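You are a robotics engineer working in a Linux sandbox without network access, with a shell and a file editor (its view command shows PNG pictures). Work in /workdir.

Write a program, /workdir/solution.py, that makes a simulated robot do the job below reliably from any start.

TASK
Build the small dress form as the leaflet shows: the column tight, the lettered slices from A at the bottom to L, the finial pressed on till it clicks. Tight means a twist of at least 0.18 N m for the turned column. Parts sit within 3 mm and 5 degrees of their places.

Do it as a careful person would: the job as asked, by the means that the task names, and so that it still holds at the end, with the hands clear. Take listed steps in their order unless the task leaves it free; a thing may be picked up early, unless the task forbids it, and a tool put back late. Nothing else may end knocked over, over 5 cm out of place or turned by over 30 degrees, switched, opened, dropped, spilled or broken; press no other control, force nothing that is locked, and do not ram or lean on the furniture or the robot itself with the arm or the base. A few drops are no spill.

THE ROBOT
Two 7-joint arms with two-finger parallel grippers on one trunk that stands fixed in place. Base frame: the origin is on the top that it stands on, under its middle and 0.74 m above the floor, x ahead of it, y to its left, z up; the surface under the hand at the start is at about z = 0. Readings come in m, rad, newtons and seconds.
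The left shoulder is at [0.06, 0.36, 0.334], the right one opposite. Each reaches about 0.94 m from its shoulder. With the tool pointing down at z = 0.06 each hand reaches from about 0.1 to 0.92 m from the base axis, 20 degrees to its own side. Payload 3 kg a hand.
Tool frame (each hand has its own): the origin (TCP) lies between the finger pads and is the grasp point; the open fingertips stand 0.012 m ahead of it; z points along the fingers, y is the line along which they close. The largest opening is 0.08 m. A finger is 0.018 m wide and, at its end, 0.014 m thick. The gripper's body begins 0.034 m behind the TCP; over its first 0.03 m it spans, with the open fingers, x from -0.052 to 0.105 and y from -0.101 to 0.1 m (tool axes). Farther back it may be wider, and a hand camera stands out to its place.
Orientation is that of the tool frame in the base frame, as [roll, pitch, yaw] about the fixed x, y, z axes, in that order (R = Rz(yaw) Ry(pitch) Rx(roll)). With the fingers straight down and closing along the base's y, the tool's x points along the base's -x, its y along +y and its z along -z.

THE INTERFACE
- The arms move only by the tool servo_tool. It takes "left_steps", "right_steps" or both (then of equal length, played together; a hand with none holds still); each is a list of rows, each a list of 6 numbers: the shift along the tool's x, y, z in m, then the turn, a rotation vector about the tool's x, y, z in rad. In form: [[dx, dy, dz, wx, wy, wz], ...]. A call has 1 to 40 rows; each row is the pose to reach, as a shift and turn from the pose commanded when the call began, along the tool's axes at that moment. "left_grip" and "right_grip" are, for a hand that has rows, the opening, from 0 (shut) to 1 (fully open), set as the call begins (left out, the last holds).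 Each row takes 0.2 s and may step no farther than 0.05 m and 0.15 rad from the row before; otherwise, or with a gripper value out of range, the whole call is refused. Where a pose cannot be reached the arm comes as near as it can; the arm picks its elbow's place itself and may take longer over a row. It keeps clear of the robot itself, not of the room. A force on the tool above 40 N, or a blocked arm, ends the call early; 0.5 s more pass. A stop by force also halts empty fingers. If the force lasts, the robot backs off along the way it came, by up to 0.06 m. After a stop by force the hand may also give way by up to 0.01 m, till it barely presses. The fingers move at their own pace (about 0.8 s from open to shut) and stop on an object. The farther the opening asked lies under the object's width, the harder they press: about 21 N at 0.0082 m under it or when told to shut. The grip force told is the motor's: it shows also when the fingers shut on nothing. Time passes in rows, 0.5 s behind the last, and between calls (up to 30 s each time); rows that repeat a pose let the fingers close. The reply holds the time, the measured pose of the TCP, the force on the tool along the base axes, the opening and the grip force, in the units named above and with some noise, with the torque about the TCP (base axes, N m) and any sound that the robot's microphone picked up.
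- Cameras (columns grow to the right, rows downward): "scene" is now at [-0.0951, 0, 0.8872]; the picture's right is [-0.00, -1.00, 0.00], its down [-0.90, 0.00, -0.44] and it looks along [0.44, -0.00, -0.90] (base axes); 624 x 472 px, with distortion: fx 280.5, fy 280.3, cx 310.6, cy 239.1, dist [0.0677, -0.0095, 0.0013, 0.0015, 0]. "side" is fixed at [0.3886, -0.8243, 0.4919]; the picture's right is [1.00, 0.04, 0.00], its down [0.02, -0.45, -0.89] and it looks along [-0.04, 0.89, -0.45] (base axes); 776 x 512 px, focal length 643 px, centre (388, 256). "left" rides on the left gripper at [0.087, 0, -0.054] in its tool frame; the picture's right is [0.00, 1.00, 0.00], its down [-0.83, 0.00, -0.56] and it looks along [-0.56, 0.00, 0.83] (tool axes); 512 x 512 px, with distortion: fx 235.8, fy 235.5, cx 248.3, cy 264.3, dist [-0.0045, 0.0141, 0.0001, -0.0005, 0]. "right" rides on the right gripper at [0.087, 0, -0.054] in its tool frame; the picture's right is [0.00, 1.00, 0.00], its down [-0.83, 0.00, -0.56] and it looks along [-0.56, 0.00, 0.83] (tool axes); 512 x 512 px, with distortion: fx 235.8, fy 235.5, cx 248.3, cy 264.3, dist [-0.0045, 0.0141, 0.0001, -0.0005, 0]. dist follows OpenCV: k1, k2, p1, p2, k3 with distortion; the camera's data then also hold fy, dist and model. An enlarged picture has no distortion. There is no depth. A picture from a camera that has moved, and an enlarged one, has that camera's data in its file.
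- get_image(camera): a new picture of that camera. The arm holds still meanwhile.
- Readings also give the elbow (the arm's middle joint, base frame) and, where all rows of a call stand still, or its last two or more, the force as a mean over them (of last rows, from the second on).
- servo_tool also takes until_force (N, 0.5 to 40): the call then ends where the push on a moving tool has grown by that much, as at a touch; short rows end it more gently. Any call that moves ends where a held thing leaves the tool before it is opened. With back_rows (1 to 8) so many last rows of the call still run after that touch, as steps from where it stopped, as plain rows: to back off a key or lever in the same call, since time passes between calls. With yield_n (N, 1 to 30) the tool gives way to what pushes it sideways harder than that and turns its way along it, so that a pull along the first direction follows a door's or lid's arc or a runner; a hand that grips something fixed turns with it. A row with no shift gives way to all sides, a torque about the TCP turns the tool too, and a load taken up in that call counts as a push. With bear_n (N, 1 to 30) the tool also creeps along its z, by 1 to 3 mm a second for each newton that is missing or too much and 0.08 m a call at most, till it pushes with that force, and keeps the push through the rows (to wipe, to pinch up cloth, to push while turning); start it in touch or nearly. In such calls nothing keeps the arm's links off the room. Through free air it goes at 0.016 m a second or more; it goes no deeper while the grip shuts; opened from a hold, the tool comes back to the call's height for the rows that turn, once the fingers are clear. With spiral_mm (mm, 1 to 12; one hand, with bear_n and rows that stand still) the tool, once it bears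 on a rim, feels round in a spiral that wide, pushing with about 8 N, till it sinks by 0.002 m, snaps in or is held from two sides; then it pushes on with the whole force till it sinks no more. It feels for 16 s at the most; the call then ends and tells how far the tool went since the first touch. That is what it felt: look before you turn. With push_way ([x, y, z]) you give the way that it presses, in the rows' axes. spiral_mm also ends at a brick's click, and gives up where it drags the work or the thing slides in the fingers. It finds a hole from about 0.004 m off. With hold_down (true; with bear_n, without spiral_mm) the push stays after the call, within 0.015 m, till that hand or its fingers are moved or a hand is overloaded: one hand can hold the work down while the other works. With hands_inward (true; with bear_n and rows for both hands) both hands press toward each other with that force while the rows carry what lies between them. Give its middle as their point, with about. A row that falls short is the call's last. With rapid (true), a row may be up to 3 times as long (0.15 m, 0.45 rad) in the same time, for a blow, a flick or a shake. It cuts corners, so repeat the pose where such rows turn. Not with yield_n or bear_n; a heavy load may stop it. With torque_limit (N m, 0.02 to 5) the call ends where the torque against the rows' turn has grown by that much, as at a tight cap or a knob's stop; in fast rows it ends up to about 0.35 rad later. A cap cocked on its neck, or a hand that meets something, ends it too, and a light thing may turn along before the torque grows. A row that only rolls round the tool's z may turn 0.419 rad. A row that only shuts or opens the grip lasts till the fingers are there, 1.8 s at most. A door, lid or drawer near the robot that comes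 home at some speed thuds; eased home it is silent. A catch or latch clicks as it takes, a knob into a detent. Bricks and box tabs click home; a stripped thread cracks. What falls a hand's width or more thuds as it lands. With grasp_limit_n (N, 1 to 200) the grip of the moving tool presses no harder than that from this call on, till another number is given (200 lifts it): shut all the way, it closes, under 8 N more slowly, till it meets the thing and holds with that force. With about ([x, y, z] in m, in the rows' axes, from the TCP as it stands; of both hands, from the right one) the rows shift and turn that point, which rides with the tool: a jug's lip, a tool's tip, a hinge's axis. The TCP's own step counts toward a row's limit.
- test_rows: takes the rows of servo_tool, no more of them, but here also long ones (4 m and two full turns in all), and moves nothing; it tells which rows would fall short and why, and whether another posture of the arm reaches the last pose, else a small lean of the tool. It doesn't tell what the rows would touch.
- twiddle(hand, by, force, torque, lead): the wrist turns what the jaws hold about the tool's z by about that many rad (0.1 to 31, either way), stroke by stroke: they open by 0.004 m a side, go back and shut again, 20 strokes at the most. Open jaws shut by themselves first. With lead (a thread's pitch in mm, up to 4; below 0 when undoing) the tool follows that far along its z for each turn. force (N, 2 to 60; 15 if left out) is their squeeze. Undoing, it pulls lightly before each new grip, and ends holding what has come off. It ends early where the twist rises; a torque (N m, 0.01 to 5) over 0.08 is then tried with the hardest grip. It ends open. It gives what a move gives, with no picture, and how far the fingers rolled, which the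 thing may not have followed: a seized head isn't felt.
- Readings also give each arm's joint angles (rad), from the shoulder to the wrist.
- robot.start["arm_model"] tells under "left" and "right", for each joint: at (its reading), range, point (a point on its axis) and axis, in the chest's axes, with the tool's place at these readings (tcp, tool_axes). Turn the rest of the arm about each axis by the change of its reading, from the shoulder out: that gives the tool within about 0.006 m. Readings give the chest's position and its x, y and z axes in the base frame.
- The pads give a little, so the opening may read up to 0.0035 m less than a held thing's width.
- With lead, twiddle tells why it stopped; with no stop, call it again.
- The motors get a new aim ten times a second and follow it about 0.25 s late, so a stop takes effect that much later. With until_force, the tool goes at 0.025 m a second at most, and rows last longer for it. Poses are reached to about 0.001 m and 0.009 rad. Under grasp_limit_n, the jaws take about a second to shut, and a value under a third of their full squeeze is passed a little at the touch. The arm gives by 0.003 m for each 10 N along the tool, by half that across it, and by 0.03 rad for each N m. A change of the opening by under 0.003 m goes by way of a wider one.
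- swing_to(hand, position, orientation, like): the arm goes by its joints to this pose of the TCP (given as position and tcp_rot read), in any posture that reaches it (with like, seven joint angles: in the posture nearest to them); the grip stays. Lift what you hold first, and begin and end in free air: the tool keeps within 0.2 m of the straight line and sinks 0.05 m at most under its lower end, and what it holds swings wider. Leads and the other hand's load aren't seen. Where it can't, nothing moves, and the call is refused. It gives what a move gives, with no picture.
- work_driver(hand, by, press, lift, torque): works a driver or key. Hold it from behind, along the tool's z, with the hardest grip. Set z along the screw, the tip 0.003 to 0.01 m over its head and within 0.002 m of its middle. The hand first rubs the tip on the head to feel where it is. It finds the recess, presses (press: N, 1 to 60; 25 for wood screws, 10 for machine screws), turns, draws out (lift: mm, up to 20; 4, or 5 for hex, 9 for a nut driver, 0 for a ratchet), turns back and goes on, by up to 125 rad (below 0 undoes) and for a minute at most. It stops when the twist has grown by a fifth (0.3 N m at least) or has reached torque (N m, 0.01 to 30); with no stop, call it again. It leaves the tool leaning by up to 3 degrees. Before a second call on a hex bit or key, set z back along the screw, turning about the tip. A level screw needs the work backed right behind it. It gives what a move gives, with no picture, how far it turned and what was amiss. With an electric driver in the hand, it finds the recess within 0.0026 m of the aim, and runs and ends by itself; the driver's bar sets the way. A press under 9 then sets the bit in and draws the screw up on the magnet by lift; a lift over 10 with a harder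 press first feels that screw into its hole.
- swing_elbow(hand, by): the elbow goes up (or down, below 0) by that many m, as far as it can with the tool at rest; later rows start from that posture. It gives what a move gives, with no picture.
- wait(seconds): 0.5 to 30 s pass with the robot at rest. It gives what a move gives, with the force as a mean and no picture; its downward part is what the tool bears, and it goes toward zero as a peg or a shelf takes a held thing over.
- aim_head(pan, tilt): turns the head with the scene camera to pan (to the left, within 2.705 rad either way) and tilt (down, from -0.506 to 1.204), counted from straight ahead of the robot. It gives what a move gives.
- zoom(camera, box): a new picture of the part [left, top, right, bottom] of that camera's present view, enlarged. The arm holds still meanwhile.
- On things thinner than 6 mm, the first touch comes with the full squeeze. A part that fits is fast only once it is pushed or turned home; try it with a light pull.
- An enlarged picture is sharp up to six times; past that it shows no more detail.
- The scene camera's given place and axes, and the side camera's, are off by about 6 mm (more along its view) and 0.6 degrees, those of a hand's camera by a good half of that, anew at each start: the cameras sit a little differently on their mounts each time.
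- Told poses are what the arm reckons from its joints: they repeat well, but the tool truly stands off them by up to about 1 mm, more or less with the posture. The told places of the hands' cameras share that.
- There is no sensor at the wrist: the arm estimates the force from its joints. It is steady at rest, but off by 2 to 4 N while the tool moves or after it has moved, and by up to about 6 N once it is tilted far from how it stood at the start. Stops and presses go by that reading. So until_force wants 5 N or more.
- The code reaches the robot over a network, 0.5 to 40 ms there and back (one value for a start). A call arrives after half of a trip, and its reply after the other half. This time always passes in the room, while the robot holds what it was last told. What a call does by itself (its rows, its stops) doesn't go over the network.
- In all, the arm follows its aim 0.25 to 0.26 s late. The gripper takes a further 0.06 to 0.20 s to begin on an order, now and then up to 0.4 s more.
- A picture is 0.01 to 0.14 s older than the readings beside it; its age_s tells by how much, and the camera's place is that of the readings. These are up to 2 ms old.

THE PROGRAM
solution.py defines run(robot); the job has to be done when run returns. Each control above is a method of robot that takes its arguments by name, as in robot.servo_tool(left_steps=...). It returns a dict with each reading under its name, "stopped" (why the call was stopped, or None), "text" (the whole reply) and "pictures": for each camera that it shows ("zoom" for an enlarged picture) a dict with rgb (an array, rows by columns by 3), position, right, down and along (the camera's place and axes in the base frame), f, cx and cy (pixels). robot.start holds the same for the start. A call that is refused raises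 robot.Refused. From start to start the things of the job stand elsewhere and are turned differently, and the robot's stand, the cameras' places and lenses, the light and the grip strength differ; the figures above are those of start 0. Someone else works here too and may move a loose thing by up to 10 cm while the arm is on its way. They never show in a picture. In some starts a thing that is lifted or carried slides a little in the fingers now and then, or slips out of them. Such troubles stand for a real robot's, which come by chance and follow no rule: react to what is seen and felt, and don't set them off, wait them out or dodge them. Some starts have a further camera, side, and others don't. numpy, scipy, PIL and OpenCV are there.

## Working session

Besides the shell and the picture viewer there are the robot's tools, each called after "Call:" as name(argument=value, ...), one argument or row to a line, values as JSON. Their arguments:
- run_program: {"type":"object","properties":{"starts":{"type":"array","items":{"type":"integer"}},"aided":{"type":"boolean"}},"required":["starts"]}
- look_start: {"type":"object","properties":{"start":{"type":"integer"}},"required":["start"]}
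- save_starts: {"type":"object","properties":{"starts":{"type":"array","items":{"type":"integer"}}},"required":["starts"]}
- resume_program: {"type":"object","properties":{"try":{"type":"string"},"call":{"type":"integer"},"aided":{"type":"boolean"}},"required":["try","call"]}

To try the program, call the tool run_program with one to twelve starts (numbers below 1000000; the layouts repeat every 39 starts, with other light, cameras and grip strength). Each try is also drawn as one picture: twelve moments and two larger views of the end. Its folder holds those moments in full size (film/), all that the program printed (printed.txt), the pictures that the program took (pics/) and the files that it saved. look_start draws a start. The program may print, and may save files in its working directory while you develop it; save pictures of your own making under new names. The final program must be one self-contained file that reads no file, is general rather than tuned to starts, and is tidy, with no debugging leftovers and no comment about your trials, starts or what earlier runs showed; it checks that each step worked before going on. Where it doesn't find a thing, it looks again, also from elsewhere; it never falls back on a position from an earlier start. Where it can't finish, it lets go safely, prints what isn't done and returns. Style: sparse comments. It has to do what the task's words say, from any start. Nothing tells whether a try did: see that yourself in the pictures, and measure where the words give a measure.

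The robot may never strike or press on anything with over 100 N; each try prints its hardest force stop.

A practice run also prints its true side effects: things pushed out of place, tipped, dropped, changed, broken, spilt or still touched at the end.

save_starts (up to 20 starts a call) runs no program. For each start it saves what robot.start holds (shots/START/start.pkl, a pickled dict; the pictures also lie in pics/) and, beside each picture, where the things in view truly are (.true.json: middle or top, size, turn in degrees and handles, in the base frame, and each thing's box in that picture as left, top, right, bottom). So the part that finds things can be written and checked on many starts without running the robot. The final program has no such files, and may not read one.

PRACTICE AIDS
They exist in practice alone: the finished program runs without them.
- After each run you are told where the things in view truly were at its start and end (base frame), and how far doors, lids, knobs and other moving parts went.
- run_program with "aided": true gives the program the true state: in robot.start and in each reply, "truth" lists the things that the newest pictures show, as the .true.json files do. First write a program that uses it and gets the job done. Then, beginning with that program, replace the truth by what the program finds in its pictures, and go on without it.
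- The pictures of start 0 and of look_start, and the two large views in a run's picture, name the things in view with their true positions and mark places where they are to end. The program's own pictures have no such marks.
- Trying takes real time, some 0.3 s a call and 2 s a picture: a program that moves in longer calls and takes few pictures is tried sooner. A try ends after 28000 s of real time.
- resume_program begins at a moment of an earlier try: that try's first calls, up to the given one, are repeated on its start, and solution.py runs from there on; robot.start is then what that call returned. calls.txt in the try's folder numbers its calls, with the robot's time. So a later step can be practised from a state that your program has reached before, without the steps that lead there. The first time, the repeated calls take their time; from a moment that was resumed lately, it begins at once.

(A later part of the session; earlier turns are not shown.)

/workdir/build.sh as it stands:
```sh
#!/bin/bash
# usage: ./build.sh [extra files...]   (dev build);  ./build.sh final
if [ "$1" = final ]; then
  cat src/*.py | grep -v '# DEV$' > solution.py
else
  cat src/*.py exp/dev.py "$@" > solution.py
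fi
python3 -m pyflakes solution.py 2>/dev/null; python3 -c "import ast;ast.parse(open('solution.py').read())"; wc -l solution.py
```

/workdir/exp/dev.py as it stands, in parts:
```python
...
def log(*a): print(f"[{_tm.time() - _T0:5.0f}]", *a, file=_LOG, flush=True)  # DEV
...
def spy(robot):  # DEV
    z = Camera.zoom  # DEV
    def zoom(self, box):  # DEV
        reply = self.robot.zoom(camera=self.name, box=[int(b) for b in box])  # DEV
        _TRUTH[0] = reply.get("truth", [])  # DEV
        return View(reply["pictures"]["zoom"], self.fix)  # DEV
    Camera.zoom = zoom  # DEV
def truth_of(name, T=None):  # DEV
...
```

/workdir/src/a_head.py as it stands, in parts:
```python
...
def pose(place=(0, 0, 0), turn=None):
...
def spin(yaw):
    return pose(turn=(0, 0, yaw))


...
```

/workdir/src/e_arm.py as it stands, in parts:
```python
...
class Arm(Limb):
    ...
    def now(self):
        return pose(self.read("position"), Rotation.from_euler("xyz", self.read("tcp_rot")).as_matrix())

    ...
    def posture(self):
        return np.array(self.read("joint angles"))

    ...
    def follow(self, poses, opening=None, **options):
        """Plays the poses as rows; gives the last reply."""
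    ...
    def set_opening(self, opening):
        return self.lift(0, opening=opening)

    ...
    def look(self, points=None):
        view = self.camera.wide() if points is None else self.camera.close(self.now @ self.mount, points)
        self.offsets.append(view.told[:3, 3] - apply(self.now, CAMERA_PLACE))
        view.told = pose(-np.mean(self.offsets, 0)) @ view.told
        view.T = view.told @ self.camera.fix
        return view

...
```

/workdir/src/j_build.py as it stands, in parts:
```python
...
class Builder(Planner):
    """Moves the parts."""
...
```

```bash
cd /workdir; cat > lg.sh <<'EOF'
#!/bin/bash
# usage: lg.sh RUN [grep-pattern] : compact log
grep -v '   patch\|calibration view' runs/$1/log.txt | sed 's/: the force on the tool changed by as much.*/ FORCE/; s/ M \[[^]]*\]//; s/  */ /g; s/, / /g' | grep -E "${2:-.}" | cut -c1-${W:-230}
EOF
chmod +x lg.sh; ./lg.sh 009_start1 | tail -4; echo; ./lg.sh 009_start2 'twidd|column 0|foot 0'; W=400 ./lg.sh 009_start2 | tail -6; echo;  ./lg.sh 009_start3 'twidd|column 0|foot 0'; W=400 ./lg.sh 009_start3 | tail -14
```

```text
[ 398] 265.1 l servo [368.7 141.3 144.4] yaw 0.74 gap 70.0 F [1.6 1.2 -1.6]
[ 399] measure 25 A 0.64 [368.4 142.4 96.1] yaw -137.6 up [0.009 0.003 1.0] moved [-0.3 -0.2 1.2 -3.9 -8.9 0.3] TRUE [([0.37 0.142 0.106] -137.0 0 [0.096 0.116])]
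[ 400] PLAN B right 3.6 grip 3 final False [195.0 -63.0 0.0] yaw 180.0 up [0.0 0.0 1.0]
[ 402] 266.9 r servo [446.7 -546.8 403.7] yaw -0.45 gap 51.2 F [-0.2 -2.5 0.1]

[ 80] measure 4 foot 0.71 [362.3 132.2 0.1] yaw 2.3 up [0.0 0.003 1.0] moved [1.0 -0.2 0.1 -3.2 0.3 1.5] TRUE [([0.362 0.132 0.022] 176.0 0 [0.0 0.044])]
[ 100] measure 6 column 0.66 [264.4 183.5 -0.5] yaw 1.0 up [0.002 0.001 1.0] moved [0.4 0.1 0.0 -2.4 -0.9 23.6] TRUE []
[ 104] measure 7 column 0.68 [264.7 183.3 -0.2] yaw 1.0 up [0.0 0.0 1.0] moved [0.3 -0.2 0.3 -0.4 0.4 1.0] TRUE []
[ 110] measure 8 column 0.67 [362.8 132.2 77.5] yaw -20.0 up [-0.007 -0.001 1.0] moved [0.4 -0.1 0.3 1.5 -7.5 -0.1] TRUE []
[ 111] measure 9 foot 0.78 [362.3 132.2 0.2] yaw 2.3 up [0.0 0.0 1.0] moved [-0.0 -0.0 0.0 -0.3 0.1 -1.2] TRUE [([0.362 0.132 0.022] 176.0 0 [0.0 0.044])]
[ 212] 133.4 r twidd [362.1 132.1 82.7] yaw -1.37 gap 40.9 F [1.4 1.8 3.0] fingers rolled: 18.675 strokes: 7
[ 214] measure 10 column 0.66 [361.9 131.8 33.1] yaw -20.3 up [0.001 -0.003 1.0] moved [-0.2 -0.4 1.3 2.5 2.2 -0.4] TRUE []
[ 290] 185.9 r twidd [362.3 131.5 81.5] yaw 1.23 gap 40.5 F [1.5 0.4 0.9] fingers rolled: 6.37 strokes: 6 stopped: the twist at the wrist rose to the torque asked for
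[ 292] measure 11 column 0.62 [362.2 131.8 31.7] yaw -20.2 up [0.001 0.001 1.0] moved [0.1 -0.3 -0.1 -1.6 0.3 0.5] TRUE []
[ 295] measure 12 column 0.61 [362.5 132.2 31.6] yaw -20.4 up [0.002 0.002 1.0] moved [0.1 0.1 -0.2 -2.5 0.8 -2.0] TRUE []
[ 350] measure 19 column 0.66 [362.8 132.0 31.3] yaw -20.3 up [-0.018 -0.012 1.0] moved [0.5 -0.0 -0.5 17.5 -12.4 -0.4] TRUE []
[ 366] measure 21 column 0.64 [362.8 131.8 31.3] yaw -20.3 up [-0.018 -0.012 1.0] moved [0.1 -0.1 -0.0 17.5 -12.3 0.1] TRUE []
[ 475] 270.5 l servo [364.6 130.3 156.9] yaw -2.32 gap 71.4 F [-1.3 1.2 -1.4]
[ 477] measure 32 B 0.71 [362.7 131.2 109.1] yaw -133.1 up [-0.004 0.001 1.0] moved [0.4 0.2 0.2 3.8 2.1 -2.6] TRUE [([0.365 0.13 0.119] -133.0 0 [0.109 0.129])]
[ 477] PLAN C left 2.3 grip 0.8 final True [362.7 131.6 121.4] yaw -132.9 up [0.0 0.0 1.0]
[ 478] 271.8 l servo [364.6 130.3 156.7] yaw -2.32 gap 68.4 F [-1.6 1.5 -1.1]
[ 484] 276.0 l swing [249.5 405.4 234.2] yaw 1.58 gap 68.4 F [-1.4 0.2 0.0]
[ 486] 276.7 l servo [250.6 406.4 210.7] yaw 1.58 gap 68.4 F [-2.0 1.0 -0.2] left hand out of reach approached as far as the arm can: row 1 (row 1: joint 2 4 at its end (1 is at the shoulder); short by 0.013 m and 0.0 rad)

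[ 82] measure 4 foot 0.62 [460.6 80.7 -0.0] yaw 0.8 up [0.0 0.005 1.0] moved [0.9 -0.7 0.0 -5.2 0.2 2.4] TRUE [([0.46 0.081 0.022] -173.0 0 [0.0 0.044])]
[ 99] measure 6 column 0.65 [280.7 33.9 -0.7] yaw -5.3 up [-0.002 -0.001 1.0] moved [1.5 -0.6 -0.6 -0.2 -11.3 -91.4] TRUE []
[ 102] measure 7 column 0.59 [280.6 33.6 -0.7] yaw -5.3 up [-0.003 -0.0 1.0] moved [-0.1 -0.3 -0.0 0.3 -2.5 0.6] TRUE []
[ 111] measure 8 column 0.59 [460.7 81.6 76.5] yaw 23.2 up [-0.004 -0.008 1.0] moved [0.5 0.2 0.2 2.5 -10.3 -0.8] TRUE []
[ 112] measure 9 foot 0.67 [460.5 80.8 0.1] yaw 1.3 up [-0.002 0.003 1.0] moved [-0.1 0.1 0.1 -2.9 -2.2 9.0] TRUE [([0.46 0.081 0.022] -173.0 0 [0.0 0.044])]
[ 210] 134.5 l twidd [459.0 81.0 81.6] yaw 1.61 gap 39.6 F [0.2 -0.1 -0.8] fingers rolled: 19.199 strokes: 7
[ 212] measure 10 column 0.62 [459.1 80.8 32.6] yaw 23.1 up [0.002 0.003 1.0] moved [-1.2 0.5 0.9 -2.0 2.5 -1.0] TRUE []
[ 276] 183.2 l twidd [457.9 82.4 79.3] yaw -2.75 gap 40.4 F [-0.4 -1.5 -0.7] fingers rolled: 7.435 strokes: 5 stopped: the twist at the wrist rose to the torque asked for
[ 278] measure 11 column 0.58 [457.3 82.3 31.4] yaw 23.2 up [-0.005 0.002 1.0] moved [-2.3 2.6 -0.2 -3.6 -3.9 1.2] TRUE []
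[ 281] measure 12 column 0.39 [458.9 82.8 32.2] yaw 23.2 up [-0.016 -0.003 1.0] moved [-0.6 2.5 0.6 -3.4 -16.0 0.5] TRUE []
[ 305] measure 16 column 0.62 [457.6 82.1 30.9] yaw 23.2 up [0.002 -0.002 1.0] moved [-2.1 2.3 -0.8 2.2 0.7 0.5] TRUE []
[ 365] measure 22 A 0.68 [458.3 82.6 96.2] yaw -21.1 up [0.007 -0.001 1.0] moved [0.7 0.1 1.1 -1.8 6.5 7.0] TRUE [([0.459 0.084 0.106] -21.0 0 [0.096 0.116])]
[ 365] PLAN B left 0.0 grip 0 final True [457.6 82.7 107.6] yaw -21.5 up [0.0 0.0 1.0]
[ 366] 229.6 l servo [458.6 84.2 143.7] yaw -0.37 gap 69.6 F [0.9 0.4 -1.2]
[ 369] 231.7 r swing [447.5 -172.3 404.3] yaw 0.45 gap 80.0 F [0.2 1.7 0.2]
[ 370] 232.4 l servo [458.3 84.2 164.2] yaw -0.37 gap 69.6 F [0.0 0.2 -1.5]
[ 373] 234.4 l swing [162.2 -193.8 53.4] yaw -1.47 gap 69.6 F [0.0 0.5 0.9]
[ 374] measure 23 B 0.82 [161.3 -194.1 -0.0] yaw -84.0 up [-0.002 -0.001 1.0] moved [0.0 0.9 0.1 -2.0 -1.4 0.8] TRUE [([0.164 -0.194 0.01] -84.0 0 [0.0 0.02])]
[ 376] 235.2 l servo [163.8 -194.2 38.0] yaw -1.47 gap 69.6 F [0.7 0.3 1.1]
[ 378] 236.8 l servo [163.8 -193.9 14.3] yaw -1.47 gap 69.6 F [1.0 1.2 0.8]
[ 379] measure 24 B 0.7 [161.3 -194.0 0.1] yaw -84.0 up [0.001 -0.001 1.0] moved [-0.1 -0.0 0.1 -0.8 1.0 -0.4] TRUE [([0.164 -0.194 0.01] -84.0 0 [0.0 0.02])]
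[ 382] 238.5 l servo [163.8 -193.9 14.4] yaw -1.47 gap 55.2 F [1.2 1.1 0.4]
[ 385] 239.6 l servo [164.1 -193.5 43.8] yaw -1.47 gap 55.2 F [1.6 0.5 -2.4]
[ 387] 241.2 r swing [489.9 -360.7 404.1] yaw -0.00 gap 80.0 F [-0.2 1.2 0.8]
[ 393] 243.2 l swing [450.8 62.6 190.2] yaw -0.43 gap 0.0 F [1.5 -1.2 -0.5] heard: thud stopped (left hand): the held thing left the tool; the commanded pose is now the measured one
```

```bash
cd /workdir; grep -n twiddle runs/009_start1/calls.txt; cat > exp/e6.py <<'EOF'
def run(robot):
    spy(robot)
    b = Builder(robot); arm=b.arms[0]
    def foot():
        arm.look(); log(truth_of('foot'), truth_of('collar'))
    def roll(by, step, **o):
        n=int(np.ceil(abs(by)/step)); T=pose(arm.now[:3,3],arm.aim[:3,:3])
        return arm.follow([T@spin(by*k/n) for k in range(1,n+1)], **o)
    log(arm.posture)
    roll(-3.2-arm.posture[6] if False else (arm.posture[6]-1.6), 0.4); log(arm.posture)
    arm.set_opening(0)
    roll(1.0,0.4); roll(1.0,0.2); roll(2.5,0.4); log(arm.posture); foot()
    arm.set_opening(0.04); roll(-4.5,0.4); arm.set_opening(0)
    for k in range(9):
        roll(0.3,0.05); foot()
    log('bear')
    for k in range(4):
        roll(0.2,0.03,bear_n=20); foot()
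    arm.set_opening(0.04)
    roll(0.2,0.05)
    roll(-0.2,0.05)
EOF
./build.sh exp/e6.py
```

```text
80:80 136.2 s twiddle
82:82 196.8 s twiddle
1424 solution.py
```

Call:
resume_program(
  try="009_start1",
  call=80,
  aided=true,
)

```text
start 1: the program ran to its end; ended at 178 s after 41 calls; force stops 0; side effects: none; picture: runs/010_start1/film.png
truly, at the start (base frame, m): form foot middle [0.371, 0.14, 0.022], turned -83.0 degrees; column collar middle [0.363, 0.509, 0.005], turned -135.0 degrees; hip plate middle [0.492, 0.14, 0.011], turned -98.0 degrees; form slice middle [0.366, 0.305, 0.01], turned -109.0 degrees; form slice middle [0.119, -0.111, 0.01], turned -137.0 degrees; form slice middle [0.264, 0.362, 0.01], turned 179.0 degrees; form slice middle [0.377, 0.01, 0.01], turned 21.0 degrees; form slice middle [0.468, 0.43, 0.01], turned 155.0 degrees; form slice middle [0.488, -0.127, 0.01], turned -33.0 degrees; form slice middle [0.484, 0.28, 0.01], turned 126.0 degrees; form slice middle [0.279, -0.024, 0.01], turned -89.0 degrees; form slice middle [0.364, 0.414, 0.01], turned -77.0 degrees; form slice middle [0.371, -0.121, 0.01], turned -57.0 degrees; form slice middle [0.251, 0.247, 0.01], turned 76.0 degrees; form slice middle [0.488, 0.023, 0.011], turned -45.0 degrees; form neck middle [0.23, 0.461, 0.019], turned 36.0 degrees
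truly, at the end (base frame, m): form foot middle [0.37, 0.14, 0.022], turned -83.0 degrees; column collar middle [0.371, 0.14, 0.027], turned 155.0 degrees; hip plate middle [0.492, 0.14, 0.011], turned -98.0 degrees; form slice middle [0.366, 0.305, 0.01], turned -109.0 degrees; form slice middle [0.119, -0.111, 0.01], turned -137.0 degrees; form slice middle [0.264, 0.362, 0.01], turned 179.0 degrees; form slice middle [0.377, 0.01, 0.01], turned 21.0 degrees; form slice middle [0.468, 0.43, 0.01], turned 155.0 degrees; form slice middle [0.488, -0.127, 0.01], turned -33.0 degrees; form slice middle [0.484, 0.28, 0.01], turned 126.0 degrees; form slice middle [0.279, -0.024, 0.01], turned -89.0 degrees; form slice middle [0.364, 0.414, 0.01], turned -77.0 degrees; form slice middle [0.371, -0.121, 0.01], turned -57.0 degrees; form slice middle [0.251, 0.247, 0.01], turned 76.0 degrees; form slice middle [0.488, 0.023, 0.011], turned -45.0 degrees; form neck middle [0.23, 0.461, 0.019], turned 36.0 degrees
```

```bash
cd /workdir; d=$(ls -td runs/*/ | head -1); echo $d; cut -c1-300 $d/log.txt
```

```text
runs/010_start1/
[  193] [-0.105  0.141  0.644  2.768 -0.351  0.274 -3.182]
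[  197]   139.2 l servo [370.7, 140.1, 82.2] yaw 0.74 gap 40.9 F [0.6, 0.2, -1.5] M [-0.05, -0.21, -0.02]
[  197] [ 0.579  0.105  0.031  2.779 -0.033  0.26   1.386]
[  199]   140.1 l servo [370.8, 139.9, 82.2] yaw 0.73 gap 25.8 F [0.0, -0.2, 0.0] M [-0.14, -0.28, 0.02]
[  203]   141.2 l servo [370.9, 139.7, 82.0] yaw -0.27 gap 25.8 F [-0.1, 1.9, 0.0] M [-0.45, -0.12, 0.03]
[  206]   142.8 l servo [370.7, 139.5, 81.8] yaw -1.27 gap 25.8 F [0.4, 1.1, 0.0] M [-0.03, 0.06, 0.01]
[  212]   145.5 l servo [370.3, 139.9, 81.3] yaw 2.51 gap 25.8 F [2.3, 0.5, 0.0] M [-0.02, 0.27, 0.03]
[  212] [-0.112  0.143  0.649  2.77  -0.346  0.271 -2.901]
[  214] TRUE [([0.371, 0.14, 0.022], -83.0, 0, [0.0, 0.044])] TRUE [([0.371, 0.14, 0.027], 157.0, 0, [0.022, 0.032])]
[  216]   147.2 l servo [370.7, 139.5, 81.9] yaw 2.51 gap 39.8 F [0.7, 1.1, 0.3] M [0.08, 0.07, 0.12]
[  219]   150.2 l servo [370.6, 140.0, 82.1] yaw 0.74 gap 39.8 F [0.7, 0.1, -1.0] M [-0.05, 0.1, 0.11]
[  221]   151.5 l servo [370.6, 140.0, 82.1] yaw 0.73 gap 25.8 F [0.0, 1.4, -1.3] M [-0.09, -0.03, 0.06]
[  225]   153.2 l servo [370.6, 139.9, 82.0] yaw 0.43 gap 25.8 F [1.7, 0.8, -0.5] M [0.05, 0.08, 0.03]
[  226] TRUE [([0.37, 0.14, 0.022], -83.0, 0, [0.0, 0.044])] TRUE [([0.371, 0.14, 0.027], 156.0, 0, [0.022, 0.032])]
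[  232]   154.9 l servo [370.7, 139.8, 81.9] yaw 0.13 gap 25.8 F [0.3, 0.6, 0.4] M [0.03, -0.16, 0.03]
[  233] TRUE [([0.37, 0.14, 0.022], -83.0, 0, [0.0, 0.044])] TRUE [([0.371, 0.14, 0.027], 156.0, 0, [0.022, 0.032])]
[  239]   156.6 l servo [370.7, 139.6, 81.9] yaw -0.17 gap 25.8 F [0.6, -0.1, -0.4] M [0.0, -0.03, 0.03]
[  240] TRUE [([0.37, 0.14, 0.022], -83.0, 0, [0.0, 0.044])] TRUE [([0.371, 0.14, 0.027], 156.0, 0, [0.022, 0.032])]
[  245]   158.3 l servo [370.7, 139.5, 81.8] yaw -0.47 gap 25.8 F [0.9, 0.6, -1.2] M [0.06, -0.06, -0.03]
[  246] TRUE [([0.37, 0.14, 0.022], -83.0, 0, [0.0, 0.044])] TRUE [([0.371, 0.14, 0.027], 156.0, 0, [0.022, 0.032])]
[  251]   160.0 l servo [370.6, 139.4, 81.8] yaw -0.77 gap 25.8 F [0.6, 0.5, -0.6] M [-0.09, 0.08, 0.04]
[  253] TRUE [([0.37, 0.14, 0.022], -83.0, 0, [0.0, 0.044])] TRUE [([0.371, 0.14, 0.027], 156.0, 0, [0.022, 0.032])]
[  257]   161.8 l servo [370.5, 139.3, 81.7] yaw -1.07 gap 25.8 F [0.8, 0.5, -0.8] M [-0.14, 0.09, 0.03]
[  259] TRUE [([0.37, 0.14, 0.022], -83.0, 0, [0.0, 0.044])] TRUE [([0.371, 0.14, 0.027], 156.0, 0, [0.022, 0.032])]
[  264]   163.5 l servo [370.4, 139.3, 81.6] yaw -1.37 gap 25.8 F [0.2, 0.2, -0.5] M [-0.06, 0.15, 0.1]
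[  265] TRUE [([0.37, 0.14, 0.022], -83.0, 0, [0.0, 0.044])] TRUE [([0.371, 0.14, 0.027], 156.0, 0, [0.022, 0.032])]
[  270]   165.2 l servo [370.2, 139.3, 81.6] yaw -1.67 gap 25.8 F [0.1, 0.7, -0.9] M [-0.1, -0.04, 0.19]
[  272] TRUE [([0.37, 0.14, 0.022], -83.0, 0, [0.0, 0.044])] TRUE [([0.371, 0.14, 0.027], 156.0, 0, [0.022, 0.032])]
[  274]   166.9 l servo [370.0, 139.2, 81.4] yaw -1.96 gap 25.8 F [2.8, 0.9, 0.0] M [-0.05, 0.18, 0.32]
[  276] TRUE [([0.37, 0.14, 0.022], -83.0, 0, [0.0, 0.044])] TRUE [([0.371, 0.14, 0.027], 156.0, 0, [0.022, 0.032])]
[  276] bear
[  279]   168.8 l servo [370.1, 139.3, 78.7] yaw -2.16 gap 25.8 F [-7.2, 3.4, 17.4] M [-0.13, 0.08, 0.16]
[  280] TRUE [([0.37, 0.14, 0.022], -83.0, 0, [0.0, 0.044])] TRUE [([0.371, 0.14, 0.027], 156.0, 0, [0.022, 0.032])]
[  285]   170.7 l servo [370.2, 139.3, 77.2] yaw -2.36 gap 25.8 F [-7.9, 3.8, 19.9] M [0.0, 0.03, 0.33]
[  286] TRUE [([0.37, 0.14, 0.022], -83.0, 0, [0.0, 0.044])] TRUE [([0.371, 0.14, 0.027], 156.0, 0, [0.022, 0.032])]
[  291]   172.7 l servo [370.3, 139.4, 76.9] yaw -2.55 gap 25.8 F [-5.3, 1.9, 18.0] M [-0.05, 0.14, 0.72]
[  292] TRUE [([0.371, 0.14, 0.022], -83.0, 0, [0.0, 0.044])] TRUE [([0.371, 0.14, 0.027], 155.0, 0, [0.022, 0.032])]
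[  296]   174.6 l servo [370.7, 139.9, 76.8] yaw -2.76 gap 25.8 F [-3.3, 2.8, 17.8] M [-0.16, 0.13, 0.46]
[  297] TRUE [([0.371, 0.14, 0.022], -83.0, 0, [0.0, 0.044])] TRUE [([0.371, 0.14, 0.027], 155.0, 0, [0.022, 0.032])]
[  299]   175.9 l servo [370.4, 140.0, 76.7] yaw -2.76 gap 39.8 F [1.4, 0.9, -0.1] M [-0.15, 0.07, 0.0]
[  300]   177.2 l servo [370.3, 140.3, 71.4] yaw -2.97 gap 39.8 F [1.4, 0.2, 0.5] M [-0.06, 0.14, -0.03]
[  302]   178.5 l servo [370.5, 140.4, 71.6] yaw -2.77 gap 39.8 F [1.1, 1.3, -0.4] M [-0.2, 0.08, 0.13]
```

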